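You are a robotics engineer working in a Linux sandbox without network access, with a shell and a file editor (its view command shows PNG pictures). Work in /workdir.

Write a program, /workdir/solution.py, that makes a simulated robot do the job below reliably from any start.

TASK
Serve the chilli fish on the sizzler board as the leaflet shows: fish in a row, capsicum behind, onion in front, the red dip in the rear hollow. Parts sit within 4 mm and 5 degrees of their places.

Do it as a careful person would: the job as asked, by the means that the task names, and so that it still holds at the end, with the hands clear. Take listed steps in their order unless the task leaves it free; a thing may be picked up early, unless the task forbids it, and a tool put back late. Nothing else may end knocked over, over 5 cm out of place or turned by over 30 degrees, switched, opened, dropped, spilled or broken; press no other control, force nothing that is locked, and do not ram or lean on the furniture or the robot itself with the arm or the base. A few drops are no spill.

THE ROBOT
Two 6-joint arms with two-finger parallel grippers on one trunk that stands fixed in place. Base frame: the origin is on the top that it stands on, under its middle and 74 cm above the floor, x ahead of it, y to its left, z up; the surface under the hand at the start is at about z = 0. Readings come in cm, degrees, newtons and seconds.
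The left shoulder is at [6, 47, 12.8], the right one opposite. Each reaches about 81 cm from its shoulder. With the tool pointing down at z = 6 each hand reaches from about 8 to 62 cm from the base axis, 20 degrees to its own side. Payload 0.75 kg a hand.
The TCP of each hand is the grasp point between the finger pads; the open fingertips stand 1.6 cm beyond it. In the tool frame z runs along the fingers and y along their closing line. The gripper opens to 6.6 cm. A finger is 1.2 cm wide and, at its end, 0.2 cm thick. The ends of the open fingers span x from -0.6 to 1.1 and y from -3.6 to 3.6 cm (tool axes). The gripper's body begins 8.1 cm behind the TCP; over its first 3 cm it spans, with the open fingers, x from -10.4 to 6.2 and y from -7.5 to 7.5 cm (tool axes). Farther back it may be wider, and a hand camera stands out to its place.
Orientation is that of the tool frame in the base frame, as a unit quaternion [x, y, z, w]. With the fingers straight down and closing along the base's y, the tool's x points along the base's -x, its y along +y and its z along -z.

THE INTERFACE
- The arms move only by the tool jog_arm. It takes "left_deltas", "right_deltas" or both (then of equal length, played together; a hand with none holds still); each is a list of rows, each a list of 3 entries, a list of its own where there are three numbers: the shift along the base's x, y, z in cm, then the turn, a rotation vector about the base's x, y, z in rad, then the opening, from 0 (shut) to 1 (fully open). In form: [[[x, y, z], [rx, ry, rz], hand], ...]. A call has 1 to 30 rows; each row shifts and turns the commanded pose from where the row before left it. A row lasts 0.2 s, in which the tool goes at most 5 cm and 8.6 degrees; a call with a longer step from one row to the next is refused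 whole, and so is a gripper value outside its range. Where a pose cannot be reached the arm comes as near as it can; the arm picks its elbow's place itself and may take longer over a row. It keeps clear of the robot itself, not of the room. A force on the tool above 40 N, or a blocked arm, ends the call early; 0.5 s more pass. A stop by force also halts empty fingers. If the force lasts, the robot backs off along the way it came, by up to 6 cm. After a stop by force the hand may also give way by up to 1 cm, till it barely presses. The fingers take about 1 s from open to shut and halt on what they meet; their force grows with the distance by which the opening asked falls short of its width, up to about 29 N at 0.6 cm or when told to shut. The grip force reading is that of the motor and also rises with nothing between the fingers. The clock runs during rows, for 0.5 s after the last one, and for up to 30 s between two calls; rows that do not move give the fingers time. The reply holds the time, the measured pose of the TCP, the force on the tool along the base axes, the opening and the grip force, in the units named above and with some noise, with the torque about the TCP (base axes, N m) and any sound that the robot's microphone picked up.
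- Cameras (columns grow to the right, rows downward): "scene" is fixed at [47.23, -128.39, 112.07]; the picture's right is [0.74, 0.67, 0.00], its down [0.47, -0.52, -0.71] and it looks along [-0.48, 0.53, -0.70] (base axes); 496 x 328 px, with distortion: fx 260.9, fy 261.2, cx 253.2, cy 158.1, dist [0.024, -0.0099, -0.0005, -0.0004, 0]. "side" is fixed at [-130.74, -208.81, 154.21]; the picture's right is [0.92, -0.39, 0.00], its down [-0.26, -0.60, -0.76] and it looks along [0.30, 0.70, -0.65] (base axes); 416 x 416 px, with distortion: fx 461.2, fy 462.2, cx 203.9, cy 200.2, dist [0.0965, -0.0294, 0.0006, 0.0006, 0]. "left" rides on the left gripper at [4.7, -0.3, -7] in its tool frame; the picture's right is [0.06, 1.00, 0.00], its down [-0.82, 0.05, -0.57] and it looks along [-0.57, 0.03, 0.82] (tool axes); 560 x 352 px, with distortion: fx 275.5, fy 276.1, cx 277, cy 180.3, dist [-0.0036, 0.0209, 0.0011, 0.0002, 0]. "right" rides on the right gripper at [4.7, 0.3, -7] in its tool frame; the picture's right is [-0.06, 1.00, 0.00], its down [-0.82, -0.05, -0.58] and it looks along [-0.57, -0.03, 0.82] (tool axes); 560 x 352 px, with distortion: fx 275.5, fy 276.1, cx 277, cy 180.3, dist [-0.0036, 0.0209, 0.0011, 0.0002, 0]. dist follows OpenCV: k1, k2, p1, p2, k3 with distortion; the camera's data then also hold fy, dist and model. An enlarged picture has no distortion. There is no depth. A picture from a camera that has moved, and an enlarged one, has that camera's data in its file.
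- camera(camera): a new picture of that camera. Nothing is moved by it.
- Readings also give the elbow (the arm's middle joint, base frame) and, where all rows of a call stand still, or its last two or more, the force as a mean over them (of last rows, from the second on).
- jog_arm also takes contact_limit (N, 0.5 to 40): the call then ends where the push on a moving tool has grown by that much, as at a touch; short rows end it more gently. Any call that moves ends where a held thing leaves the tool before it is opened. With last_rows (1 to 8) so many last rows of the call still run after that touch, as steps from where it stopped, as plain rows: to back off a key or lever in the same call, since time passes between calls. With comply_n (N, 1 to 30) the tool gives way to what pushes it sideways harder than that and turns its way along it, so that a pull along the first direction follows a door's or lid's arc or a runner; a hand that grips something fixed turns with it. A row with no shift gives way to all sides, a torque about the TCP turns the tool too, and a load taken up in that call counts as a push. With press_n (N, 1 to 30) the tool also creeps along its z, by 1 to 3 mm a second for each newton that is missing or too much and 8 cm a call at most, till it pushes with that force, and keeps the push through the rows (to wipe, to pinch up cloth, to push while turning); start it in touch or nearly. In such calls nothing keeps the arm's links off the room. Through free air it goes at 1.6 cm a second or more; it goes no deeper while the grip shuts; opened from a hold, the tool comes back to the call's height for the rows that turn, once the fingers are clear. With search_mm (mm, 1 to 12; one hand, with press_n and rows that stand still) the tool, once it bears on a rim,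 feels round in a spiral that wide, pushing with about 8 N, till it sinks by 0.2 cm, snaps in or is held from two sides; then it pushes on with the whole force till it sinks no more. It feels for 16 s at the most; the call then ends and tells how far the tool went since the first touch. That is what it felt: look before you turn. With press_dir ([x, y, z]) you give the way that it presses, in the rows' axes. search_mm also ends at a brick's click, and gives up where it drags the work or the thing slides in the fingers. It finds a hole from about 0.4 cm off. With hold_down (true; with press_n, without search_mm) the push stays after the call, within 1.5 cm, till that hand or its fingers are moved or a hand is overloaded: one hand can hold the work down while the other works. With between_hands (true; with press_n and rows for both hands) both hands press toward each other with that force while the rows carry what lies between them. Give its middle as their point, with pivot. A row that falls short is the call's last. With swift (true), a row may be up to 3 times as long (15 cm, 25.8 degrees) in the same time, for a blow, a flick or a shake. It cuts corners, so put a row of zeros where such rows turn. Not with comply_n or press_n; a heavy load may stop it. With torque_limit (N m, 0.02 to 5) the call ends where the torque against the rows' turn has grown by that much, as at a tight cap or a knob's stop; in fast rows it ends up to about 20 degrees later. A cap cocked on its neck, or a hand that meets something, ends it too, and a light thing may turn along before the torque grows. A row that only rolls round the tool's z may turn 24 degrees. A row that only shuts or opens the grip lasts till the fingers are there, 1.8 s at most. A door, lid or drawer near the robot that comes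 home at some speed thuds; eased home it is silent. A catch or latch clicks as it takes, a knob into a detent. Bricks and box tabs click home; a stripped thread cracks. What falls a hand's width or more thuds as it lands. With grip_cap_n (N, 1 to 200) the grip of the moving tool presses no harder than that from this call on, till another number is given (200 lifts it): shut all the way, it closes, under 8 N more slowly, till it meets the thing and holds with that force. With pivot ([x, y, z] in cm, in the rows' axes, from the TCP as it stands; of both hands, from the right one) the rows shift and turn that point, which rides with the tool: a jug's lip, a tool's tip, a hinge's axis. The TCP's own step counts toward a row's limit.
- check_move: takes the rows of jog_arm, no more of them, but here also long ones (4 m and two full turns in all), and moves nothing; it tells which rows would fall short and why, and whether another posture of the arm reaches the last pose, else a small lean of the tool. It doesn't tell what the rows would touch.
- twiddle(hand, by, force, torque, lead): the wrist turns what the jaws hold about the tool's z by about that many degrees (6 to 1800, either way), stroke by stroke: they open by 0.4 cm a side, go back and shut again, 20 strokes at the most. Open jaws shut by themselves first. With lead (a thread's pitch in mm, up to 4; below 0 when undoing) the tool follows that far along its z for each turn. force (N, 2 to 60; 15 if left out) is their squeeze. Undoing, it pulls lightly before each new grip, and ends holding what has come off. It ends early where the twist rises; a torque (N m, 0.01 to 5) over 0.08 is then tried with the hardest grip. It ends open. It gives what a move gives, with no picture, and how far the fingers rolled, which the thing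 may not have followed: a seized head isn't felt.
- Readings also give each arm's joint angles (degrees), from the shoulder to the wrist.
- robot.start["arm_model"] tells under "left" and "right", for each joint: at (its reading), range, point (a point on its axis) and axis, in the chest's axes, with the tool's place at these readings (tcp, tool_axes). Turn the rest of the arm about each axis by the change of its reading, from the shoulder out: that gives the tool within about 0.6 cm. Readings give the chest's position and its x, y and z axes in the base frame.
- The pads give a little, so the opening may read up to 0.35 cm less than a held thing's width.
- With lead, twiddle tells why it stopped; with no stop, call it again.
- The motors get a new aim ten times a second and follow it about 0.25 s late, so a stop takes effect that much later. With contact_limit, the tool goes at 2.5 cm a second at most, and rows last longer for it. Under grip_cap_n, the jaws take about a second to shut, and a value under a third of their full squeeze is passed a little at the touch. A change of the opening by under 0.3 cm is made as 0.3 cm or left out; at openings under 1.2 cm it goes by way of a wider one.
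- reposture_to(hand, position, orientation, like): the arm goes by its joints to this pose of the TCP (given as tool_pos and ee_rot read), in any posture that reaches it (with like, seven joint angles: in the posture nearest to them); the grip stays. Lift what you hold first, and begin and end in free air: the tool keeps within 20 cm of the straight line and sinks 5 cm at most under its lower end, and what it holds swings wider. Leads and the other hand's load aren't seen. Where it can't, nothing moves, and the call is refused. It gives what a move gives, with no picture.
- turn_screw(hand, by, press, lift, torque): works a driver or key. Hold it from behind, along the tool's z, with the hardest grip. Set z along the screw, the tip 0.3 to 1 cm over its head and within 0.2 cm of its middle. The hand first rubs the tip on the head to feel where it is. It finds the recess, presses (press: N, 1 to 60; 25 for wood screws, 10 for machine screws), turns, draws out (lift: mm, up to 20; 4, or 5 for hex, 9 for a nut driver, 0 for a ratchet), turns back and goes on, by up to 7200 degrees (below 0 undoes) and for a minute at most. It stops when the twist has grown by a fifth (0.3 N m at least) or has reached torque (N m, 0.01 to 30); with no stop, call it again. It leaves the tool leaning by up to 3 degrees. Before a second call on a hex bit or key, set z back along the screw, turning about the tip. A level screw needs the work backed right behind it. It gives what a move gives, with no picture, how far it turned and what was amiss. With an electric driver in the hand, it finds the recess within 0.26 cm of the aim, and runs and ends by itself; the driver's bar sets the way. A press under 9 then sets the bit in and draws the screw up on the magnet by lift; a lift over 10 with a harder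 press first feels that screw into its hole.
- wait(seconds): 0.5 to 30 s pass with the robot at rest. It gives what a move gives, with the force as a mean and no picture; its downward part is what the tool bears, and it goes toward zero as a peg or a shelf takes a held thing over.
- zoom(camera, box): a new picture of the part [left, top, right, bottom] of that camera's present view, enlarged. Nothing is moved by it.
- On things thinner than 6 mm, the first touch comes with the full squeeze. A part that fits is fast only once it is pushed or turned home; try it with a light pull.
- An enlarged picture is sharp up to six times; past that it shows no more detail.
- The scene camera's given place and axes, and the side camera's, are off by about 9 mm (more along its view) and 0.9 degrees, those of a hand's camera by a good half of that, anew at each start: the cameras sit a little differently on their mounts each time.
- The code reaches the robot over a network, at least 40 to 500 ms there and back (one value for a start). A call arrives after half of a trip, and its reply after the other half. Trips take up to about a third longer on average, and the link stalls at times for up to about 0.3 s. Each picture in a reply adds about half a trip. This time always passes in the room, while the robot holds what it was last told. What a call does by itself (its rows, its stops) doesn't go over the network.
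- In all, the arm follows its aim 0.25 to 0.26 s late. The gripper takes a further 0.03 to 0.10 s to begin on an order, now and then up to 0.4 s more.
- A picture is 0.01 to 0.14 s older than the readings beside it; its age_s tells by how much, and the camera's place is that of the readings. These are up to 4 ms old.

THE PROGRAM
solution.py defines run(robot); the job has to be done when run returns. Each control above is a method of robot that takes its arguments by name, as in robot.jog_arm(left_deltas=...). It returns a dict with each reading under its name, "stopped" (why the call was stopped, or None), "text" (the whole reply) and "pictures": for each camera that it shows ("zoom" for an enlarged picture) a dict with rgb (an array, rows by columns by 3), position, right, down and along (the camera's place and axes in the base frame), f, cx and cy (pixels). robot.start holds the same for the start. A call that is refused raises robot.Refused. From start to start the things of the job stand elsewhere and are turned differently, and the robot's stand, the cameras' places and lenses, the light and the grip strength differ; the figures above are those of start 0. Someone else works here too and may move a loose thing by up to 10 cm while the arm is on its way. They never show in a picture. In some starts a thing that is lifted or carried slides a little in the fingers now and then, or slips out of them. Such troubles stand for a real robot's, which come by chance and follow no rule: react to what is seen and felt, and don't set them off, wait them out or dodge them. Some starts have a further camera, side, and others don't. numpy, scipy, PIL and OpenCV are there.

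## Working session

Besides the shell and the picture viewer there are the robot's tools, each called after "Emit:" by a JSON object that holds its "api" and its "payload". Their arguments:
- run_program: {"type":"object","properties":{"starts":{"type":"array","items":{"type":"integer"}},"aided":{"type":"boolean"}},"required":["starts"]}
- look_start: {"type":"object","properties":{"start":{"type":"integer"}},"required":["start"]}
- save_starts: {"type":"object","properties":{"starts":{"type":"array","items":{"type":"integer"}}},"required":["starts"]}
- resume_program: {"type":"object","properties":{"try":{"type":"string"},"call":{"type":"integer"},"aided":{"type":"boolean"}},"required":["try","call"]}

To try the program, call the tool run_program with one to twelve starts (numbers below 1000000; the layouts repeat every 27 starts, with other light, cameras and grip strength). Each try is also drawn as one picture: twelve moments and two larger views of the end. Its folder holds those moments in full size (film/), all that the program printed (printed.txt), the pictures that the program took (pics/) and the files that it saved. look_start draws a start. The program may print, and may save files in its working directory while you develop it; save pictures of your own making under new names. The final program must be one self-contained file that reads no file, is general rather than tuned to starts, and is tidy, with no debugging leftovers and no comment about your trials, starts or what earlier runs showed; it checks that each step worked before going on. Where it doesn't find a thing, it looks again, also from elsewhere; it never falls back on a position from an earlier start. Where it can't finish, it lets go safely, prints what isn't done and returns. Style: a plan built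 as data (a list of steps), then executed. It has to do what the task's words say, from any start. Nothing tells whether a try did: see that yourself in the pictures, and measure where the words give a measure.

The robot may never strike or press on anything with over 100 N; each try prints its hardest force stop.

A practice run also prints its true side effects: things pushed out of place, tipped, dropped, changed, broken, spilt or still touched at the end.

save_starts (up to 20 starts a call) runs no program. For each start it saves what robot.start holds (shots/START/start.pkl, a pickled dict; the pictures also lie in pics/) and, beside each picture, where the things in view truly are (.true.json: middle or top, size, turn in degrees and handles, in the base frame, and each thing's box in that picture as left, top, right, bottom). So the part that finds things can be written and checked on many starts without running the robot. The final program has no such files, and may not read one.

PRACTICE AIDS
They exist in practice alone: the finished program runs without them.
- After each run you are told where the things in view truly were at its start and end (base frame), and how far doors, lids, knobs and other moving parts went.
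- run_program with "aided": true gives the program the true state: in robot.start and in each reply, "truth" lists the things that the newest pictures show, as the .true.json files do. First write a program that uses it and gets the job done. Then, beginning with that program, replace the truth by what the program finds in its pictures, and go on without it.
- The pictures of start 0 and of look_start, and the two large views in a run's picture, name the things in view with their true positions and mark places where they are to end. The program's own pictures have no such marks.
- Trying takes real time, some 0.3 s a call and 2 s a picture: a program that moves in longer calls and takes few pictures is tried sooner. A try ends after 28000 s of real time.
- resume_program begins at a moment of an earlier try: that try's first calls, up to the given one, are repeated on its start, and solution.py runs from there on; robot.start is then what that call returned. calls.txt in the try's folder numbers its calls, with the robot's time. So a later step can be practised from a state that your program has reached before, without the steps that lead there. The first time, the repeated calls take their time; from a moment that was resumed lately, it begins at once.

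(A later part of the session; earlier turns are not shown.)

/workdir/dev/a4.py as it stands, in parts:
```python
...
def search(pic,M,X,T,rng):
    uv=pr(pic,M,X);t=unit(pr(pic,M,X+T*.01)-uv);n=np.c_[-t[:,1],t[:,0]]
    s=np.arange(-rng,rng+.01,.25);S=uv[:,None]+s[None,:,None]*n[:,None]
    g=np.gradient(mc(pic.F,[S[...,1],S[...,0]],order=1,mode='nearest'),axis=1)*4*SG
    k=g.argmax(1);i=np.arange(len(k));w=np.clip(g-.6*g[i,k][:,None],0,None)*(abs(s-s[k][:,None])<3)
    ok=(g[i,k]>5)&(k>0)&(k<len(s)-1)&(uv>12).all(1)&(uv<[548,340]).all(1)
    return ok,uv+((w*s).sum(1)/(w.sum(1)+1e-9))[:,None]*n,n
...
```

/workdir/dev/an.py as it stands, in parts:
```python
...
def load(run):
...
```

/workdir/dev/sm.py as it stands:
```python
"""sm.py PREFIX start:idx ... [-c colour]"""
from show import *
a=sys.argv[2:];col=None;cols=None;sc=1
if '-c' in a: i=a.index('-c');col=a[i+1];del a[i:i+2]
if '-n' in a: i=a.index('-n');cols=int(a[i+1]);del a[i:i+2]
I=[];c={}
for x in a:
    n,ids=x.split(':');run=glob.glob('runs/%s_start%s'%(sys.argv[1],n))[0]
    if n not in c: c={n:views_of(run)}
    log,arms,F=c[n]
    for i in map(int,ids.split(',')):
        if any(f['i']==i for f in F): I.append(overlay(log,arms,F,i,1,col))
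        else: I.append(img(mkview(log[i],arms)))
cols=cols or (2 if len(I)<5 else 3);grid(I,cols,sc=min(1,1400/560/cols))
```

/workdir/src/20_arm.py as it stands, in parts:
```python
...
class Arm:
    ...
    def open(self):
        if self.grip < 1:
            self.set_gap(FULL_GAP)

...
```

```bash
cd /workdir && python3 dev/sm.py 027 1081:598,600,606,689,691,693 -n 2 2>&1 | tail -3; cat dev/show.py | head -60
```

```text
from lib import *
def views_of(run):
    log=load(run);arms=mkarms(log);F=pickle.load(open(run+'/fits.pkl','rb'));return log,arms,F
def view_at(log,arms,f):
    e=log[f['i']];a=arms[e['kw']['camera']];a.mount=f['mount'];v=mkview(e,arms);v.frame=f['frame'];v.tool=f['tool']
    for h in f['others']: pass
    return v
def shape_of(f):
    sh=KINDS[f['kind']].shape
    if f.get('trace'): t=Trace.__new__(Trace);t.points,t.normals=f['trace'];t.colour=sh.colour;return t
    return sh
def overlay(log,arms,F,i,k=1,col=None):
    fs=[f for f in F if f['i']==i];v=view_at(log,arms,fs[0])
    im=img(v) if col is None else cv2.cvtColor(np.uint8(np.clip(v.colour(col),0,1)*255),cv2.COLOR_GRAY2BGR)
    im=cv2.resize(im,None,fx=k,fy=k,interpolation=cv2.INTER_CUBIC)
    for f in fs:
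        v.frame=f['frame'];sh=shape_of(f);fr=f['found'][0];P,N=sh.outline(v,fr)
        mask=np.zeros(v.hidden.shape,np.uint8)
        for h in f['others']: cv2.fillConvexPoly(mask,np.int32(np.clip(h,-20000,20000)),1)
        m=match_outline(sh,sh.colour_at(f["guess"]),fr,v,4,np.maximum(v.hidden,cv2.dilate(mask,np.ones((5,5),np.uint8))))
        dots(im,v.project(place(fr,P)),(255,80,0),k);dots(im,m.pixels,(0,255,0),k)
    cv2.putText(im,str(i),(5,18),0,.6,(255,255,255),2);return im
if __name__=='__main__':
    run=sorted(glob.glob('runs/*'+sys.argv[1]))[-1];log,arms,F=views_of(run)
    I=[int(x) for x in sys.argv[2:]];grid([overlay(log,arms,F,i) for i in I],2 if len(I)>1 else 1)
```

View /workdir/pics/m.png

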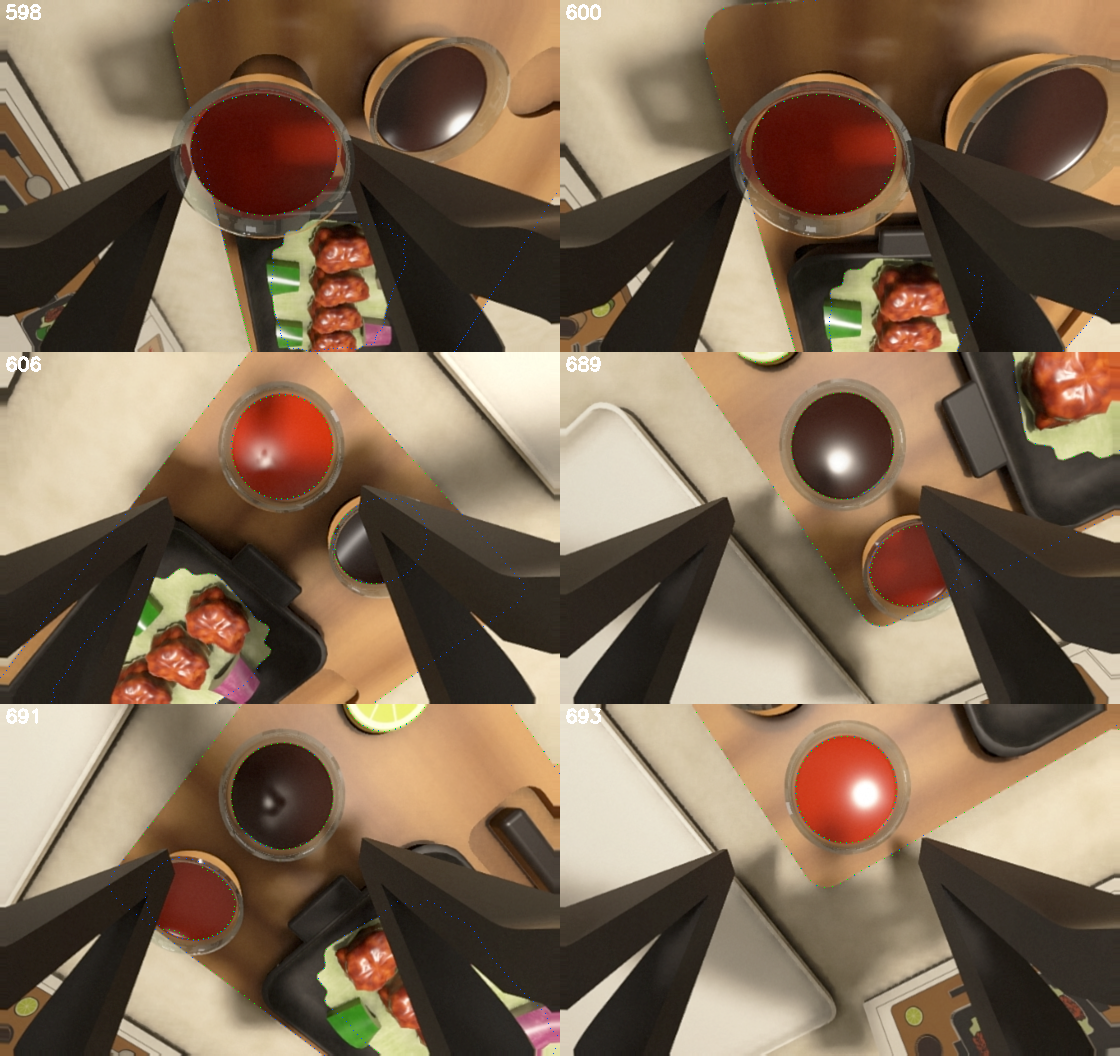

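```bash
cd /workdir && grep -hE "CHECK (soy dip|chilli dip|lime|spoon)" runs/0{1[5-9],2[0-6]}_*/notes.txt -H | grep -E "\(" | python3 -c "
import sys,re,collections
C=collections.Counter()
for l in sys.stdin:
    m=re.search(r'CHECK (.*?) (\d+) ([\d.]+) .*\((\S+) (\S+) (\S+)\|(\S+)\|(\S+)\)',l)
    if not m: continue
    k=m[1];dz=float(m[6]);t=int(m[8]);C[k,'n']+=1
    if abs(dz)>.05 or t>1: C[k,'bad']+=1;print(l.strip()[5:150])
print(C)
"
```

```text
017_start7/notes.txt:CHECK lime 0 0.40 0.0 t=2588 (-0.6 -0.2 -0.5|0|24)
017_start7/notes.txt:CHECK lime 0 0.41 0.0 t=2729 (-0.6 -0.2 -0.5|0|24)
019_start26/notes.txt:CHECK lime 1 0.11 -120.0 t=1802 (0.3 -0.1 -0.1|0|2)
019_start26/notes.txt:CHECK lime 0 0.14 -120.0 t=1856 (0.3 -0.1 -0.1|0|2)
020_start38/notes.txt:CHECK lime 1 0.25 -120.0 t=1998 (-0.2 -0.4 -0.1|0|3)
020_start38/notes.txt:CHECK lime 2 0.25 45.0 t=2070 (0.2 0.0 -0.1|0|4)
021_start40/notes.txt:CHECK spoon 0 1.02 0.3 t=1015 (0.8 -0.1 -0.1|0|2)
021_start40/notes.txt:CHECK spoon 0 1.78 2.5 t=1082 (1.7 -0.0 -0.1|3|2)
021_start41/notes.txt:CHECK lime 1 0.17 60.0 t=1491 (0.3 -0.0 -0.1|0|3)
021_start41/notes.txt:CHECK lime 0 0.14 60.0 t=1625 (0.3 -0.0 -0.1|0|3)
021_start41/notes.txt:CHECK lime 0 0.15 60.0 t=1699 (0.3 -0.0 -0.1|0|3)
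022_start57/notes.txt:CHECK lime 1 0.13 -120.0 t=1640 (0.1 -0.1 0.0|0|2)
022_start60/notes.txt:CHECK chilli dip 2 0.11 30.0 t=893 (0.1 0.1 -0.2|0|7)
022_start67/notes.txt:CHECK soy dip 2 0.09 0.0 t=1091 (-0.2 0.1 -0.3|0|7)
023_start56/notes.txt:CHECK lime 1 0.15 -120.0 t=1707 (0.2 -0.4 -0.1|0|4)
023_start56/notes.txt:CHECK lime 0 0.16 -120.0 t=1782 (0.2 -0.4 -0.1|0|4)
023_start68/notes.txt:CHECK lime 1 0.11 -120.0 t=1567 (0.2 -0.3 -0.1|0|3)
023_start68/notes.txt:CHECK lime 0 0.16 -120.0 t=1661 (0.2 -0.3 -0.1|0|3)
024_start83/notes.txt:CHECK lime 1 0.23 -120.0 t=1502 (0.0 -0.4 -0.1|0|4)
Counter({('spoon', 'n'): 176, ('lime', 'n'): 145, ('chilli dip', 'n'): 143, ('soy dip', 'n'): 141, ('lime', 'bad'): 15, ('spoon', 'bad'): 2, ('chilli dip', 'bad'): 1, ('soy dip', 'bad'): 1})
```

```bash
cd /workdir && python3 - <<'EOF'
import json,glob
f=sorted(glob.glob('shots/*/pics/*left*.true.json'))[:1]+sorted(glob.glob('shots/*/pics/*scene*.true.json'))[:1]
for x in f:
    for t in json.load(open(x)) if isinstance(json.load(open(x)),list) else json.load(open(x)).get('things',[]):
        if any(k in t['name'] for k in('dip','lime','board')): print(json.dumps(t)[:900])
EOF
```

```text
{"name": "wooden sizzler board", "centre": [36.5, 14.7, 1.0], "size": [36.6, 22.0, 2.0], "yaw": -90.0, "tilt": 0, "foot_top_z": [0.0, 2.0], "box": [50, -4, 512, 213]}
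{"name": "glass of chilli dip", "centre": [48.3, 42.9, 2.1], "size": [5.6, 5.6, 3.4], "yaw": -86.0, "tilt": 0, "foot_top_z": [0.4, 3.8]}
{"name": "glass of soy dip", "centre": [39.3, 42.4, 2.1], "size": [5.6, 5.6, 3.4], "yaw": -86.0, "tilt": 0, "foot_top_z": [0.4, 3.8], "box": [499, 140, 572, 196]}
{"name": "lime half", "centre": [30.1, 41.8, 1.5], "size": [4.0, 4.0, 2.1], "yaw": -86.0, "tilt": 0, "foot_top_z": [0.4, 2.5], "box": [555, 52, 575, 93]}
{"name": "wooden sizzler board", "centre": [36.5, 14.7, 1.0], "size": [36.6, 22.0, 2.0], "yaw": -90.0, "tilt": 0, "foot_top_z": [0.0, 2.0], "box": [368, 135, 428, 186]}
{"name": "glass of chilli dip", "centre": [48.3, 42.9, 2.1], "size": [5.6, 5.6, 3.4], "yaw": -86.0, "tilt": 0, "foot_top_z": [0.4, 3.8], "box": [430, 138, 441, 145]}
{"name": "glass of soy dip", "centre": [39.3, 42.4, 2.1], "size": [5.6, 5.6, 3.4], "yaw": -86.0, "tilt": 0, "foot_top_z": [0.4, 3.8], "box": [415, 132, 426, 140]}
{"name": "lime half", "centre": [30.1, 41.8, 1.5], "size": [4.0, 4.0, 2.1], "yaw": -86.0, "tilt": 0, "foot_top_z": [0.4, 2.5]}
```

```bash
cd /workdir && cat dev/tr.py; for s in "60 chilli" "67 soy"; do set -- $s; echo == $s; python3 dev/tr.py 022 $1 $2 | tail -22 | cut -c1-160; grep -n -B16 "CHECK $2 dip 2" runs/022_start$1/notes.txt | cut -c1-200; grep -n "CHECK $2 dip 0" runs/022_start$1/notes.txt; grep FINAL runs/022_start$1/notes.txt; done
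```

```text
import sys,pickle,numpy as np
log=pickle.load(open('/workdir/runs/%s_start%s/log.pkl'%tuple(sys.argv[1:3]),'rb'));last=[]
for i,e in enumerate(log):
    for t in e['out'].get('truth') or []:
        if sys.argv[3] in t['name']:
            c=np.r_[t['centre'],t['tilt']/10]
            if not any(np.abs(c-l).max()<0.35 for l in last):
                print(i,e['call'],e['out'].get('t'),t['centre'],t['yaw'],t['tilt']);last=(last+[c])[-int((sys.argv+[1])[4]):]
== 60 chilli
900 camera None [34.0, -5.9, 3.2] -5.0 1
900 camera None [35.2, 10.3, 3.1] -5.0 1
900 camera None [34.6, 2.3, 3.2] -5.0 1
900 camera None [37.5, -16.3, 3.1] -162.0 0
901 jog_arm 1505.2 [35.0, 6.4, 3.2] -5.0 1
901 jog_arm 1505.2 [34.3, -1.9, 3.2] -5.0 1
901 jog_arm 1505.2 [34.0, -5.9, 3.2] -5.0 1
901 jog_arm 1505.2 [35.2, 10.3, 3.1] -5.0 1
901 jog_arm 1505.2 [34.6, 2.3, 3.2] -5.0 1
901 jog_arm 1505.2 [37.5, -16.3, 3.1] -162.0 0
902 jog_arm 1506.9 [35.0, 6.4, 3.2] -5.0 1
902 jog_arm 1506.9 [34.3, -1.9, 3.2] -5.0 1
902 jog_arm 1506.9 [34.0, -5.9, 3.2] -5.0 1
902 jog_arm 1506.9 [35.2, 10.3, 3.1] -5.0 1
902 jog_arm 1506.9 [34.6, 2.3, 3.2] -5.0 1
902 jog_arm 1506.9 [37.5, -16.3, 3.1] -162.0 0
903 jog_arm 1509.7 [35.0, 6.4, 3.2] -5.0 1
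903 jog_arm 1509.7 [34.3, -1.9, 3.2] -5.0 1
903 jog_arm 1509.7 [34.0, -5.9, 3.2] -5.0 1
903 jog_arm 1509.7 [35.2, 10.3, 3.1] -5.0 1
903 jog_arm 1509.7 [34.6, 2.3, 3.2] -5.0 1
903 jog_arm 1509.7 [37.5, -16.3, 3.1] -162.0 0
453-   feel 0.80 47 0.03 [-0.06 -0.01 -0.01  1.52 -0.33  0.  ] tilt 1.7 gap 5.27 TRUE-est [-0.15  0.05 -0.19] yaw -97.8 tilt 1 pic 575
454-   align dish 0.99 21 0.12 [ 0.14  0.11  0.02  0.22 -0.23 -0.07]
455-   align board 0.93 71 0.03 [ 0.21 -0.29 -0.01 -0.09 -0.06  0.25]
456-  put [ 0.37 -0.17 -3.95  0.31 -0.45  0.28] 0.00
457-   feel 0.78 46 0.03 [-0.05 -0.03  0.02  1.1  -0.23  0.  ] tilt 1.4 gap 5.27 TRUE-est [ 0.22 -0.18 -0.21] yaw -97.0 tilt 0 pic 577
458-   align dish 0.97 28 0.11 [-0.16  0.2   0.08  0.19 -0.21 -0.19]
459-   align board 0.93 70 0.03 [ 0.13 -0.21 -0.01 -0.26 -0.06  0.25]
460-  put [-0.13 -0.01 -3.95 -0.14 -0.04 -0.07] 0.00
461-   feel 0.97 49 0.03 [-0.04  0.03 -0.12  1.1  -0.06 -0.  ] tilt 1.5 gap 5.27 TRUE-est [ 0.19 -0.2  -0.05] yaw -96.9 tilt 0 pic 580
462-   align dish 0.88 17 0.13 [-0.12  0.3   0.09  0.07 -0.15  0.07]
463-   align board 0.96 44 0.03 [ 0.05 -0.29 -0.01 -0.06 -0.07 -0.03]
464-  put [-0.11 -0.1  -0.65 -0.17 -0.35  0.12] 0.00
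465-  set [ 0.03 -0.14 -0.2  -0.31  0.45  0.04] [-1.5  2.3  4.5] drop 0.00
466-   align dish 0.98 26 0.09 [ 0.02  0.21  0.05  0.14 -0.04 -0.14]
467-   align board 0.97 48 0.06 [ 0.04 -0.2   0.02  0.03  0.05  0.05]
468-   measure chilli dip 0.96 51 0.01 [ 37.75 -16.53   1.33] -64.4 TRUE-est [-0.03 -0.06  0.27] yaw -97.0 tilt 7 pic 586
469:CHECK chilli dip 2 0.11 30.0 t=893 (0.1 0.1 -0.2|0|7)
412:CHECK chilli dip 0 42.28 102.3 t=808 far
634:CHECK chilli dip 0 0.12 30.0 t=1218 (0.1 0.1 0.0|0|0)
714:CHECK chilli dip 0 0.14 30.0 t=1377 (0.1 0.1 0.0|0|0)
772:CHECK chilli dip 0 0.14 30.0 t=1489 (0.1 0.1 0.0|0|0)
FINAL di(0.2 0.0 0.0|-1|0) fi(-0.0 -0.0 0.0|0|1) fi(-0.2 0.1 0.0|0|1) fi(-0.2 0.1 0.0|0|1) fi(-0.1 0.1 0.1|0|1) fi(-0.2 0.2 0.1|0|1) ca(-0.3 -0.2 0.0|0|0) ca(-0.2 0.1 0.1|2|0) on(0.1 0.2 0.0|0|0) on(-0.1 0.2 0.1|0|0) so(-0.0 -0.0 0.0|0|0) ch(0.1 0.1 0.0|0|0) sp(-0.1 0.2 0.0|-1|0) li(0.1 -0.0 0.0|0|0) t=1509 spent 22 cpu 70
== 67 soy
0 start 0.0 [31.7, 26.8, 2.1] -99.0 0
608 jog_arm 1018.4 [31.6, 26.8, 4.1] -98.0 0
610 jog_arm 1022.8 [24.5, -12.0, 5.9] -49.0 1
614 jog_arm 1026.8 [24.6, -12.3, 4.6] -49.0 0
616 jog_arm 1028.8 [24.6, -12.2, 4.0] -49.0 1
617 jog_arm 1030.7 [24.4, -12.2, 4.5] -50.0 0
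619 jog_arm 1034.4 [24.4, -12.2, 3.7] -50.0 0
638 jog_arm 1069.9 [24.4, -12.0, 5.6] -50.0 0
640 jog_arm 1076.2 [32.2, -15.9, 5.4] 159.0 5
644 jog_arm 1080.3 [32.3, -15.9, 4.0] 158.0 4
647 jog_arm 1084.5 [32.3, -15.9, 3.3] 158.0 7
858 jog_arm 1462.6 [32.4, -15.8, 3.1] 157.0 0
461-   feel 0.83 40 0.02 [-0.    0.09  0.54 -0.35  1.46  0.  ] tilt 1.5 gap 5.11 TRUE-est [ 0.06  0.27 -0.1 ] yaw -115.9 tilt 5 pic 641
462-   align dish 0.00 0 0.30 [0. 0. 0. 0. 0. 0.]
463-   align board 0.54 11 0.30 [ 0.17  0.02  0.27  0.   -0.14  0.14]
464-  put [ 0.11  0.1  -2.36 -0.17  0.03 -0.26] 0.00
465-   feel 0.81 40 0.02 [ 0.01  0.09  0.49 -1.56  2.16 -0.01] tilt 2.7 gap 5.11 TRUE-est [ 0.04  0.35 -0.1 ] yaw -115.8 tilt 5 pic 643
466-   align dish 0.00 0 0.30 [0. 0. 0. 0. 0. 0.]
467-   align board 0.50 12 0.30 [ 0.14  0.01  0.26  0.01 -0.11  0.14]
468-  put [-0.07  0.   -2.29 -0.01  0.04 -0.19] 0.00
469-   feel 0.80 40 0.02 [-0.    0.07  0.48 -0.29  1.05  0.  ] tilt 1.6 gap 5.11 TRUE-est [0.03 0.3  0.01] yaw -116.3 tilt 4 pic 645
470-   align dish 0.00 0 0.30 [0. 0. 0. 0. 0. 0.]
471-   align board 0.23 5 0.19 [-0.03 -0.2   0.06 -0.01 -0.01 -0.03]
472-  put [-0.06  0.1  -0.89  0.58 -0.17  0.41] 0.00
473-  set [-0.09  0.22 -0.18 -0.15  0.38  0.19] [ 0.4 -1.2  6.9] drop 0.00
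474-   align dish 0.00 0 0.30 [0. 0. 0. 0. 0. 0.]
475-   align board 0.98 52 0.08 [ 0.19 -0.04  0.28  0.25 -0.34 -0.22]
476-   measure soy dip 0.98 51 0.01 [ 32.   -15.97   1.41] -84.6 TRUE-est [0.17 0.12 0.19] yaw -117.0 tilt 7 pic 652
477:CHECK soy dip 2 0.09 0.0 t=1091 (-0.2 0.1 -0.3|0|7)
420:CHECK soy dip 0 42.83 100.2 t=1003 far
1184:CHECK soy dip 0 0.21 -11.6 t=2745 (-0.2 0.0 0.0|0|0)
1240:CHECK soy dip 0 0.19 -11.6 t=2844 (-0.2 0.0 0.0|0|0)
FINAL di(-0.1 0.2 0.0|0|0) fi(0.1 0.0 0.0|-1|0) fi(-0.1 0.1 0.0|-1|0) fi(0.2 -0.0 0.0|-2|0) fi(-0.1 -0.0 0.0|-1|0) fi(-0.2 -0.1 0.0|0|0) ca(0.0 -0.1 0.0|0|0) ca(0.1 -0.2 0.0|-1|0) on(0.0 -0.0 0.0|0|0) on(-0.2 -0.2 0.0|0|0) so(-0.2 0.0 0.0|0|0) ch(0.1 0.1 0.0|0|0) sp(0.1 -0.1 0.0|0|0) li(-0.1 -0.1 0.0|0|0) t=2883 spent 46 cpu 141
```

```bash
cd /workdir && cat dev/lib.py; sed -n 893,960p runs/027_start1088/notes.txt | cut -c1-200; cat src/65_route.py; nproc
```

```text
import glob,pickle,json,sys,time
for f in sorted(glob.glob('/workdir/src/[1-8]*.py')): exec(compile(open(f).read(),f,'exec'))
np.set_printoptions(precision=2,suppress=True,linewidth=170)
from an import load
class Fake:
    def __init__(s,start): s.start=start
def rgb(p): return dict(p,rgb=cv2.imread(p['file'])[...,::-1].copy())
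def mkview(e,arms,h=None):
    h=h or e['kw']['camera'];a=arms[h];a.read(e.get('state',e['out']));P=e['out']['pictures'];v=View(rgb(P.get('zoom') or P[h]),a);v.file=(P.get('zoom') or P[h])['file'];v.tag=e['tag'];return v
def mkarms(log):
    r=Fake(log[0]['out']);return {h:Arm(r,h) for h in('left','right')}
def img(v,gamma=.8): return (255*(np.clip(v.pixels[...,::-1],0,255)/255)**gamma).astype(np.uint8).copy()
def grid(ims,cols,out='pics/m.png',sc=1):
    h=max(i.shape[0] for i in ims);w=max(i.shape[1] for i in ims);M=np.zeros(((len(ims)+cols-1)//cols*h,cols*w,3),np.uint8)
    for k,i in enumerate(ims): M[k//cols*h:k//cols*h+i.shape[0],k%cols*w:k%cols*w+i.shape[1]]=i if i.ndim==3 else i[...,None]
    cv2.imwrite(out,cv2.resize(M,None,fx=sc,fy=sc,interpolation=cv2.INTER_AREA))
def dots(im,uv,c=(0,255,0),k=1):
    for p in uv:
        if abs(p).max()<5000: cv2.circle(im,(int(round((p[0]+.5)*k-.5)),int(round((p[1]+.5)*k-.5))),1 if k>1 else 0,c,-1)
def recal(run):
    """arms calibrated offline + all views (cached calibration)"""
    import os
    log=load(run);arms=mkarms(log)
    E=[e for e in log[1:] if e['call'] in('camera','zoom') and e['kw']['camera'] in arms]
    V=[mkview(e,arms) for e in E]
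    f=run+'/cal.pkl'
    if not os.path.exists(f):
        C=[v for v in V if v.tag in('survey','calib',None)]
        for a in arms.values(): calibrate_mount(a,[v for v in C if v.arm is a][:6])
        for v in C: v.update()
        b,sc=Overhead(C,'wood',2).find(36.6,22,range(-120,-59,3),1)[0]
        b,sh=calibrate_joints(C,b)
        pickle.dump(({h:(a.mount,a.bias) for h,a in arms.items()},b),open(f,'wb'))
    c,b=pickle.load(open(f,'rb'))
    for h,a in arms.items(): a.mount,a.bias=c[h]
    for v,e in zip(V,E): v.update();v.e=e
    return log,arms,V,b
def topview(v,frame,hx,hy,z,s=30,gamma=.7):
    x,y=np.meshgrid(np.arange(-hx,hx,1/s),-np.arange(-hy,hy,1/s))
    P=place(frame,np.stack([x,y,0*x+z],-1));uv=v.project(P).astype(np.float32)
    return cv2.remap(img(v,gamma),uv[...,0],uv[...,1],cv2.INTER_CUBIC)
def tpose(t,foot=False): return flat(*t['centre'][:2],t['foot_top_z'][0] if foot else t['centre'][2],t['yaw'])
def plot(x,Y,w=1300,h=230,lim=None):
    Y=np.array(Y,float).reshape(len(x),-1);im=np.full((h,w,3),255,np.uint8);lo,hi=lim or (Y.min()-1e-3,Y.max()+1e-3);x=np.array(x,float)
    X=40+(x-x.min())/(np.ptp(x)+1e-9)*(w-50);f=lambda y:h-15-(y-lo)/(hi-lo)*(h-25)
    st=10**np.floor(np.log10((hi-lo)/2.5));st*=1 if (hi-lo)/st<12 else 2
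    for t in np.arange(np.ceil(lo/st),hi/st)*st: cv2.line(im,(40,int(f(t))),(w,int(f(t))),(220,220,220));cv2.putText(im,'%g'%round(t,3),(0,int(f(t))+4),0,.35,(0,0,0))
    for t in np.linspace(x.min(),x.max(),12): cv2.putText(im,'%.4g'%t,(int(30+(t-x.min())/(np.ptp(x)+1e-9)*(w-50)),h-2),0,.35,(0,0,0))
    for y,c in zip(Y.T,[(0,0,255),(0,150,0),(255,0,0),(0,150,200),(200,0,200),(0,0,0)]):
        for a,b in zip(X,f(y)): cv2.circle(im,(int(a),int(np.clip(b,-5,h+5))),2,c,-1)
    return im
   align board 0.64 14 0.13 [-0.04 -0.35  0.06 -0.    0.17  0.1 ]
  put [-0.   -0.42 -1.62  0.32  0.2   0.16] 0.00
   feel 0.87 42 0.02 [-0.06  0.07  0.15  0.59  0.18 -0.  ] tilt 0.6 gap 5.29 
   align dish 0.00 0 0.30 [0. 0. 0. 0. 0. 0.]
   align board 0.54 11 0.14 [-0.03 -0.03  0.    0.06  0.01 -0.12]
  put [ 0.1  -0.02 -0.87 -0.21 -0.09  0.16] 0.00
  set [ 0.04  0.01 -0.06  0.3   0.18  0.25] [0.8 0.7 0.5] drop 0.00
   align dish 0.00 0 0.30 [0. 0. 0. 0. 0. 0.]
   align board 0.80 56 0.07 [ 0.1  -0.48  0.05  0.14  0.51  0.82]
   measure chilli dip 0.83 51 0.01 [ 36.17 -15.75   1.14] -62.1 
   align dish 0.00 5 0.30 [0. 0. 0. 0. 0. 0.]
   align board 0.80 37 0.08 [ 0.   -0.09  0.01  0.08  0.04 -0.22]
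   measure chilli dip 0.85 51 0.01 [ 36.14 -15.78   1.15] -62.1 
   examine chilli dip best 0.88 tilt 13 upright 0.00 [ 35.96 -16.28   1.36] 
CHECK chilli dip 1 1.16 -106.4 t=2054 
LEG right [ 0.   -0.14  3.16] 5.50 tip 2.51 lean 5 cost 5.1 [ 36.17 -15.66] -> [ 21.47 -27.9    0.7 ] -90 tilt 13
   align dish 0.56 24 0.16 [ 0.23  0.01  0.02  0.09 -0.05 -0.52]
   align board 0.82 57 0.30 [-0.21  0.01 -0.02  0.1   0.04 -0.28]
   home chilli dip 0.92 50 0.02 [ 36.25 -15.75   1.26] 155.1 
   align dish 0.55 12 0.16 [-0.07  0.63  0.15  0.37  0.03  0.03]
   align board 0.96 28 0.08 [-0.11  0.93 -0.03  0.23  0.03  0.02]
   home chilli dip 0.97 50 0.02 [ 36.35 -17.16   1.07] 161.2 
   align dish 0.46 10 0.17 [-0.03  0.3   0.06  0.1   0.04  0.14]
   align board 0.70 19 0.30 [-0.25  0.01 -0.03 -0.04  0.07  0.09]
   home chilli dip 0.97 49 0.02 [ 36.4  -15.68   1.08] 164.9 
  at Room(opening=0.7, keep=0.35, cost=0.0) [ 0.06 -0.06  0.12 -0.   -0.01 -0.  ] [-0.5 -0.7  0.3]
  shut 5.46 5.50 8.80
   feel 0.83 30 0.02 [-0.06  0.01  0.23 -2.58  0.6   0.54] tilt 2.3 gap 5.46 
   feel 0.98 30 0.03 [ 0.02 -0.04  0.12 -0.34 -1.55  0.32] tilt 11.8 gap 5.46 
   align tray 0.42 10 0.30 [ 0.    0.3   0.04  0.03 -0.06  0.11]
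  put [-0.1   0.05 -1.71 -0.02  0.57  0.33] -0.05
   feel 0.98 30 0.03 [ 0.02 -0.04  0.12 -0.32 -1.36  0.31] tilt 12.5 gap 5.46 
   align tray 0.49 10 0.19 [ 0.1   0.28  0.01  0.12 -0.12  0.3 ]
  put [ 0.    0.01 -1.73 -0.12  0.12 -0.12] -0.04
   feel 0.97 30 0.03 [ 0.03 -0.04  0.11 -0.24 -2.24  0.37] tilt 12.1 gap 5.46 
   align tray 0.38 10 0.30 [ 0.    0.3   0.04  0.03 -0.12  0.22]
  put [-0.05 -0.02 -0.85  0.45 -0.34 -0.14] -0.07
  set [-0.12 -0.01 -0.31  0.08  0.3  -0.13] [-1.6 -1.8 10.1] drop 0.00
   align tray 0.99 39 0.08 [ 0.19  0.32  0.    0.1  -0.02  0.04]
   measure chilli dip 0.98 51 0.01 [ 22.19 -27.95   0.48] -90.4 
CHECK chilli dip 2 17.92 1.7 t=2100 
LEG right [0.  0.  3.3] 5.60 tip 2.20 lean 0 cost 5.0 [ 22.19 -27.95] -> [ 36.23 -16.82   1.4 ] -62 tilt 0
   home chilli dip 0.96 51 0.03 [ 22.07 -27.94   0.38] -90.4 
   home chilli dip 0.94 51 0.02 [ 22.25 -27.94   0.44] -90.4 
   home chilli dip 0.92 54 0.02 [ 22.19 -27.97   0.42] -90.4 
  at Room(opening=0.7, keep=0.35, cost=0.0) [ 0.01 -0.   -0.07 -0.01 -0.    0.  ] [0.5 0.7 1.7]
  shut 5.35 5.60 8.50
   feel 0.92 50 0.02 [ 0.01  0.06  0.04 -0.8   0.12  0.  ] tilt 0.9 gap 5.35 
   feel 0.91 48 0.02 [-0.02  0.11  0.15  0.09  0.52  0.  ] tilt 0.4 gap 5.35 
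   align dish 0.00 0 0.30 [0. 0. 0. 0. 0. 0.]
   align board 0.98 22 0.11 [ 0.25 -0.08  0.04 -0.05 -0.05  0.04]
  put [ 0.27 -0.14 -4.37  0.02  0.05  0.33] 0.00
   feel 0.92 48 0.02 [-0.02  0.11  0.15  0.1   0.5   0.  ] tilt 0.6 gap 5.35 
   align dish 0.00 0 0.30 [0. 0. 0. 0. 0. 0.]
   align board 0.92 20 0.11 [-0.03  0.03 -0.01 -0.07 -0.05  0.09]
  put [-0.03  0.   -4.37  0.18 -0.2  -0.07] 0.00
   feel 0.97 51 0.02 [ 0.01  0.01 -0.03 -0.62  0.14  0.  ] tilt 0.7 gap 5.35 
   align dish 0.00 0 0.30 [0. 0. 0. 0. 0. 0.]
   align board 0.55 11 0.14 [ 0.06 -0.04  0.02  0.04  0.   -0.08]
  put [-0.04  0.08 -0.61 -0.19  0.   -0.08] 0.00
  set [-0.02  0.06 -0.11  0.07  0.14  0.13] [0.5 0.2 5.6] drop 0.00
   align dish 0.00 0 0.30 [0. 0. 0. 0. 0. 0.]
   align board 0.96 58 0.07 [-0.03  0.04 -0.   -0.02 -0.06 -0.11]
   measure chilli dip 0.99 51 0.01 [ 36.23 -16.83   1.48] -62.1 
CHECK chilli dip 3 0.01 30.0 t=2149 
   align dish 0.99 41 0.08 [ 0.21  0.01 -0.    0.02  0.06 -0.03]
   align board 0.98 84 0.06 [-0.08 -0.01  0.01  0.07  0.05  0.16]
   measure spoon 0.85 87 0.03 [22.51  2.16  1.47] -92.6 
# ------------------------------------------------------------------ choosing grips and ways

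# A place for a thing: its pose on the bearer that it is measured against, and what using it costs in a plan.
Station = collections.namedtuple("Station", "bearer frame cost")
Leg = collections.namedtuple("Leg", "arm grip start end cost")

LEG_COST = 5.0
BOARD_RESTS = [(9.2, -7.7), (9.6, 8.2)]
TRAY_RESTS = [(x, y) for x in (-7.5, 0, 7.5) for y in (-10, -3.5, 3.5, 10)]


def rests(scene, thing, relief):
    """Free, level places on the board and the trays where a thing can wait for another grip."""
    spots = [(bearer, spot) for bearer in scene.all("board") for spot in BOARD_RESTS]
    spots += [(bearer, spot) for bearer in scene.all("tray") for spot in TRAY_RESTS]
    inside = np.vstack([thing.kind.cloud * share for share in (1.1, 0.7, 0.4)])
    floors, stations = Relief([bearer.levels() for bearer in scene.bearers(thing.kind)]), []
    for bearer, spot in spots:
        for yaw in range(0, 360, 30):
            frame = bearer.frame @ flat(*spot, 0, yaw)
            frame[2, 3] = floors.top(frame[:3, 3])
            footprint = place(frame, inside)
            even = relief.top(footprint, 0.35).max() - floors.top(place(frame, inside * 0.6)).min() < 0.05
            if even and frame[2, 3] in (np.float32(0.4), 2.0):
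                stations.append(Station(bearer, frame, 0.0))
    return stations


def room_costs(kind, frames, grips, relief):
    """For grips on a thing at some poses, the index of the most room that the hand finds; len(ROOMS) for none."""
    rooms = np.full(len(grips), len(ROOMS))
    for index in reversed(range(len(ROOMS))):
        chosen = np.flatnonzero(rooms == index + 1)
        points = kind.hands[index][grips[chosen]] @ frames[chosen, :3, :3].transpose(0, 2, 1) + frames[chosen, None, :3, 3]
        clear = (points[..., 2] + kind.brush > relief.top(points, ROOMS[index].keep) + 0.12).all(1)
        rooms[chosen[clear]] = index
    return rooms


def room_for(kind, frame, grip, relief):
    index = room_costs(kind, frame[None], np.array([[other is grip for other in kind.grips].index(True)]), relief)[0]
    return ROOMS[index] if index < len(ROOMS) else None


def shunned(tools, mishaps, spread=1):
    """A cost on tool poses near those at which something went wrong."""
    cost = np.zeros(tools.shape[:-2])
    for mishap in mishaps:
        distance = np.linalg.norm(tools[..., :3, 3] - mishap[:3, 3], axis=-1)
        twist = np.linalg.norm(tools[..., :3, :3] - mishap[:3, :3], axis=(-2, -1))
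        cost += 2.5 * np.exp(-((distance / 0.7) ** 2 + (twist / 0.4) ** 2) / spread ** 2)
    return cost


def first_leg(scene, arms, thing, goal, mishaps):
    """The first pick and put of the cheapest route that takes a thing to a station, by way of rests if need be.

    Without a goal the route ends at any rest. A tumbled thing is rolled over at one, best on a free part of a tray.
    """
    kind, relief = thing.kind, scene.relief(thing)
    turns = [flat(yaw=yaw) for yaw in np.arange(kind.turns) * 360 / kind.turns]
    between = rests(scene, thing, relief)
    if isinstance(kind, Tumbled):
        rolls = [(kind.righted(80), 0.0), (kind.righted(66), 1.5)]
        ends = [Station(rest.bearer, rest.frame @ roll, cost + 6 * (relief.top(rest.frame[:3, 3], 4.0) > 0.5))
                for roll, cost in rolls for rest in between]
    else:
        ends = [goal._replace(frame=goal.frame @ spin) for spin in turns] if goal else between
    stations = [Station(None, thing.frame @ spin, np.inf) for spin in turns] + ends + between
    starts, goals = slice(0, len(turns)), slice(len(turns), len(turns) + len(ends))
    frames = np.array([station.frame for station in stations])
    tools = frames[:, None] @ np.array([grip.tool for grip in kind.grips])
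    costs = np.array([2 * np.maximum(arm.strain(tools), arm.strain(moved(tools, 5 * UP))) for arm in arms])
    where, which = np.nonzero(np.isfinite(costs).any(0))
    rooms = np.concatenate([room_costs(kind, frames[where[first:first + 500]], which[first:first + 500], relief)
                            for first in range(0, len(where) + 1, 500)])
    costs[:, where, which] += np.array([room.cost for room in ROOMS] + [np.inf])[rooms]
    costs += shunned(tools, mishaps) + [grip.cost / 2 + LEG_COST / 2 for grip in kind.grips]
    extra = np.array([station.cost for station in stations])
    to_go = np.full(len(stations), np.inf)
    for _ in range(4):
        to_go[goals] = 0
        onward = costs + (to_go + extra)[:, None]
        to_go = (costs + onward.min(1, keepdims=True)).min((0, 2))
    total = costs[:, starts] + onward.min(1, keepdims=True)
    arm, start, grip = np.unravel_index(total.argmin(), total.shape)
    return Leg(arms[arm], kind.grips[grip], frames[start], stations[onward[arm, :, grip].argmin()], total.min())


2
```

```bash
cd /workdir && cat src/30_view.py
```

```text
# ------------------------------------------------------------------ pictures

# One shut finger in the tool frame: up its outer edge, the tip's corners, up its inner edge.
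FINGER = np.array([[1.595, 1.715, -2.027], [0.916, 0.1, 1.473], [0.916, 0, 1.473],
                   [-0.073, 0, 1.473], [-2.318, 0.626, -4.527]])
KNUCKLE = np.array([[2.3, 0.15, -3.85], [2.3, 9.0, -3.85], [0.5, 9.0, -5.5], [0.5, 0.15, -5.5]])


def finger_points(points, gap, side):
    return (points + [0, gap / 2, 0]) * [1, side, 1]


def ramp(values, low, high):
    return np.clip((values - low) / (high - low), 0, 1)


def sample(image, pixels, outside=None):
    options = {"mode": "nearest"} if outside is None else {"cval": outside}
    return ndimage.map_coordinates(image, [pixels[..., 1], pixels[..., 0]], np.float32, order=1, **options)


class View:
    """A hand camera's picture without distortion, with the camera's place and colour maps."""

    def __init__(self, picture, arm):
        self.arm, self.gap = arm, arm.gap
        self.focal, self.centre = picture["f"], np.array([picture["cx"], picture["cy"]])
        lens = np.array([[self.focal, 0, self.centre[0]], [0, picture.get("fy", self.focal), self.centre[1]], [0, 0, 1]])
        ideal = lens.copy()
        ideal[1, 1] = self.focal
        self.size = picture["rgb"].shape[1::-1]
        maps = cv2.initUndistortRectifyMap(lens, np.array(picture.get("dist", [0] * 5), float), None, ideal,
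                                           self.size, cv2.CV_32FC1)
        rgb = cv2.remap(np.ascontiguousarray(picture["rgb"]), *maps, cv2.INTER_LINEAR, borderMode=cv2.BORDER_REPLICATE)
        self.pixels = rgb
        self.reading = arm.solve(camera_pose(picture) @ inverse(arm.given_mount), arm.reading)[0]
        self.maps = {}
        self.update()

    def update(self):
        """Takes up the arm's present calibration and drift."""
        self.tool = self.arm.drift @ self.arm.forward(self.reading + self.arm.bias)[0]
        self.frame = self.tool @ self.arm.mount
        mask = np.zeros(self.size[::-1], np.uint8)
        for side in (1, -1):
            edge = self.project(place(self.tool, finger_points(FINGER, self.gap, side)))
            outline = [edge[1] + 9 * (edge[0] - edge[1]), *edge[1:4], edge[3] + 9 * (edge[4] - edge[3])]
            cv2.fillPoly(mask, [np.int32(outline)], 1)
            cv2.fillPoly(mask, [np.int32(self.project(place(self.tool, finger_points(KNUCKLE, self.gap, side))))], 1)
        self.hidden = cv2.dilate(mask, np.ones((7, 7), np.uint8))

    @property
    def eye(self):
        return self.frame[:3, 3]

    def local(self, points):
        return (points - self.eye) @ self.frame[:3, :3]

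    def project(self, points):
        local = self.local(points)
        return local[..., :2] / np.maximum(local[..., 2:], 0.5) * self.focal + self.centre

    def ground(self, pixels, z):
        """Where the rays through pixels meet the level z."""
        flat_rays = (np.asarray(pixels, float) - self.centre) / self.focal
        rays = flat_rays @ self.frame[:3, :2].T + self.frame[:3, 2]
        return self.eye + rays * ((z - self.eye[2]) / np.minimum(rays[..., 2:], -0.02))

    def sees(self, points):
        return sample(self.hidden, self.project(points), 1) < 0.5

    def slope(self, points, normals):
        """How fast the pixels of points move along their normals as the points move."""
        local = self.local(points)
        depth = np.maximum(local[:, 2:], 0.5)
        rates = np.c_[normals, -(normals * local[:, :2]).sum(1, keepdims=True) / depth] * self.focal / depth
        return rates @ self.frame[:3, :3].T

    def normals(self, points, tangents):
        """Unit vectors in the picture across an edge: outward, for an outline that runs anticlockwise."""
        along = unit(self.project(points + 0.01 * tangents) - self.project(points))
        return np.c_[-along[:, 1], along[:, 0]]

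    def colour(self, name):
        if name not in self.maps:
            self.maps = {name: np.float32(COLOURS[name](Tones(self)))}
        return self.maps[name]


class Tones:
    """The ratios of a view's colours, which do not change with brightness."""

    def __init__(self, view):
        self.rgb, self.hidden = cv2.GaussianBlur(np.float32(view.pixels), (0, 0), 0.8), view.hidden
        red, green, blue = cv2.split(np.log(self.rgb + 8))
        self.warm = red - blue                                  # follows the colour of the light
        self.pink = red - green + 0.6 * (blue - green)          # hardly depends on it
        self.yellow = green - blue
        self.light = green


def wood_map(tones):
    """Warmer than the table top, which is what the palest part of a picture shows."""
    lit = (tones.hidden < 0.5) & (tones.light > np.log(50)) & (tones.light < np.log(245)) & (np.abs(tones.pink) < 0.2)
    pale = np.clip(np.percentile(tones.warm[lit], 12), 0.1, 0.5) if lit.sum() > 500 else 0.3
    return 1.5 * ramp(tones.warm, pale, pale + 0.8) * ramp(tones.pink, -0.3, -0.15)


def disc(size):
    return cv2.getStructuringElement(cv2.MORPH_ELLIPSE, (size, size))


def closed(field, size=9):
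    """Fills the streaks that highlights cut into a colour."""
    return cv2.morphologyEx(field, cv2.MORPH_CLOSE, disc(size))


def hue_map(tones, weights, low):
    """A weighted sum of red, green and blue, as a share of the most that is near."""
    field = tones.rgb @ np.float32(weights)
    most = cv2.blur(cv2.dilate(field, np.ones((31, 31), np.uint8)), (31, 31))
    return closed(ramp(field / np.maximum(most, 15), low, 0.85))


def deep_map(field):
    """Much lower than what lies round it."""
    return ramp(closed(field, 61) - field, 0.4, 0.8)


def steel_map(tones):
    """Darker than the table top, and less warm than wood."""
    return -1.2 * ramp(tones.warm, 0.45, 1.05) - np.log(tones.rgb[..., 0] + 8)


def grey_map(tones):
    """Less red than wood, whether it shines or not; a thin, bright rim counts most."""
    rim = cv2.morphologyEx(np.log(tones.rgb[..., 2] + 8), cv2.MORPH_TOPHAT, disc(7))
    grey = -3 * np.clip(tones.pink, -0.05, 0.3) - 1.2 * ramp(tones.warm, 0.3, 1.05)
    return grey + 0.8 * rim - 0.25 * np.log(tones.rgb[..., 0] + 8)


def tray_map(tones):
    """Less warm than what lies round it."""
    warm = np.clip(tones.warm, -0.1, 0.6)
    return ramp(cv2.GaussianBlur(warm, (0, 0), 12) - cv2.GaussianBlur(warm, (0, 0), 1.5), -0.025, 0.025)


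def onion_map(tones):
    """More purple than the picture at large, as both the skin and the pale flesh are."""
    lit = ramp(tones.rgb[..., 0], 45, 65) * (tones.hidden < 0.5)
    purple = cv2.GaussianBlur(0.6 * tones.pink - 0.44 * tones.yellow, (0, 0), 1.0)
    ground = np.clip(np.percentile(purple[lit > 0.5], 75), -0.08, 0.05) if (lit > 0.5).sum() > 500 else 0.0
    flesh = ramp(purple - ground, 0.02, 0.12) * lit * ramp(-tones.yellow, -0.3, -0.2)
    return closed(np.maximum(flesh, ramp(tones.pink, 0.35, 0.5) * ramp(-tones.yellow, -0.05, 0.05)), 5)


def band(values, low, high, soft=0.05):
    return ramp(values, low - soft, low + soft) * ramp(-values, -high - soft, -high + soft)


COLOURS = {
    # Maps that fall off sharply at a thing's edge.
    "wood": wood_map,
    "pale": lambda tones: ramp(-cv2.GaussianBlur(tones.warm, (0, 0), 1), -0.65, 0) * 5,
    "dark": lambda tones: ramp(-tones.rgb.max(2), -140, 0) * 1.5,
    "red": lambda tones: hue_map(tones, (1, -1.6, 0.6), -0.1),
    "crimson": lambda tones: hue_map(tones, (1, -2.2, 1.2), -0.1),
    "purple": lambda tones: hue_map(tones, (0.6, -1.4, 0.8), 0.1),
    "green": lambda tones: hue_map(tones, (-1, 1, 0), 0.1),
    "bright red": lambda tones: ramp(tones.pink, 0.5, 0.95),
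    "flesh": lambda tones: closed(tones.yellow, 7) * 2,
    "pith": lambda tones: np.log(tones.rgb[..., 2] + 8) * 1.5,
    "leaf": lambda tones: ramp(tones.rgb[..., 1], 0, 200) * 1.5 * ramp(-tones.pink, -0.15, 0.0),
    "steel": steel_map,
    "grey": grey_map,
    "light": lambda tones: tones.light,
    # Maps that tell the kinds of things apart.
    "is wood": lambda tones: ramp(wood_map(tones), 0, 0.85),
    "is tray": tray_map,
    "is leaf": lambda tones: band(tones.pink, -0.7, -0.08, 0.03),
    "is fish": lambda tones: closed(ramp(tones.pink, 0.25, 0.35) * ramp(tones.yellow, 0.0, 0.1), 5),
    "is capsicum": lambda tones: closed(ramp(-tones.pink, 0.23, 0.42), 5),
    "is onion": onion_map,
    "is chilli": lambda tones: ramp(tones.pink, 0.7, 0.85) * ramp(tones.yellow, 0.0, 0.1),
    "is soy": lambda tones: deep_map(tones.light) * band(tones.pink, 0.1, 0.45),
    "is lime": lambda tones: closed(band(tones.pink, -1.0, -0.12, 0.03), 5),
    "is handle": lambda tones: deep_map(-steel_map(tones)) * band(tones.pink, -0.15, 0.15),
    "is cloth": lambda tones: ramp(tones.yellow, 0.6, 0.8) * band(tones.pink, -0.7, 0.2),
}


def find_edges(view, field, points, normals, reach, blocked=None):
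    """Seeks where a map falls off along the normals. Gives which points are in view, which were found, and where."""
    pixels = view.project(points)
    steps = np.arange(-reach - 1, reach + 1.01, 0.5)
    lines = pixels[:, None] + steps[:, None] * normals[:, None]
    covered = sample(view.hidden if blocked is None else blocked, lines, 1) > 0.05
    fall = -np.gradient(sample(field, lines), axis=1) * 2
    fall[ndimage.maximum_filter1d(covered, 3, axis=1)] = 0
    best = (fall * (1 - 0.5 * np.abs(steps) / (reach + 1))).argmax(1)
    rows = np.arange(len(best))
    peak = fall[rows, best]
    weights = np.clip(fall - 0.5 * peak[:, None], 0, None) * (np.abs(steps - steps[best, None]) < 3)
    shift = (weights * steps).sum(1) / (weights.sum(1) + 1e-9)
    near_cover = ndimage.maximum_filter1d(covered, 7, axis=1)
    visible = ~near_cover[:, len(steps) // 2]
    found = (peak > 0.06) & ~near_cover[rows, best] & (best > 0) & (best < len(steps) - 1)
    return visible, found, pixels + shift[:, None] * normals


def robust_step(jacobian, errors, scale, prior_errors, prior_sigma):
    """One Gauss-Newton step that discounts pixel errors beyond scale and keeps near a prior."""
    weights = 1 / (1 + (errors / scale) ** 2) / max(scale, 1.5) ** 2
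    stiffness = 1 / np.asarray(prior_sigma, float) ** 2
    normal = jacobian.T @ (jacobian * weights[:, None]) + np.diag(stiffness)
    return -np.linalg.solve(normal, jacobian.T @ (weights * errors) + stiffness * prior_errors)
```

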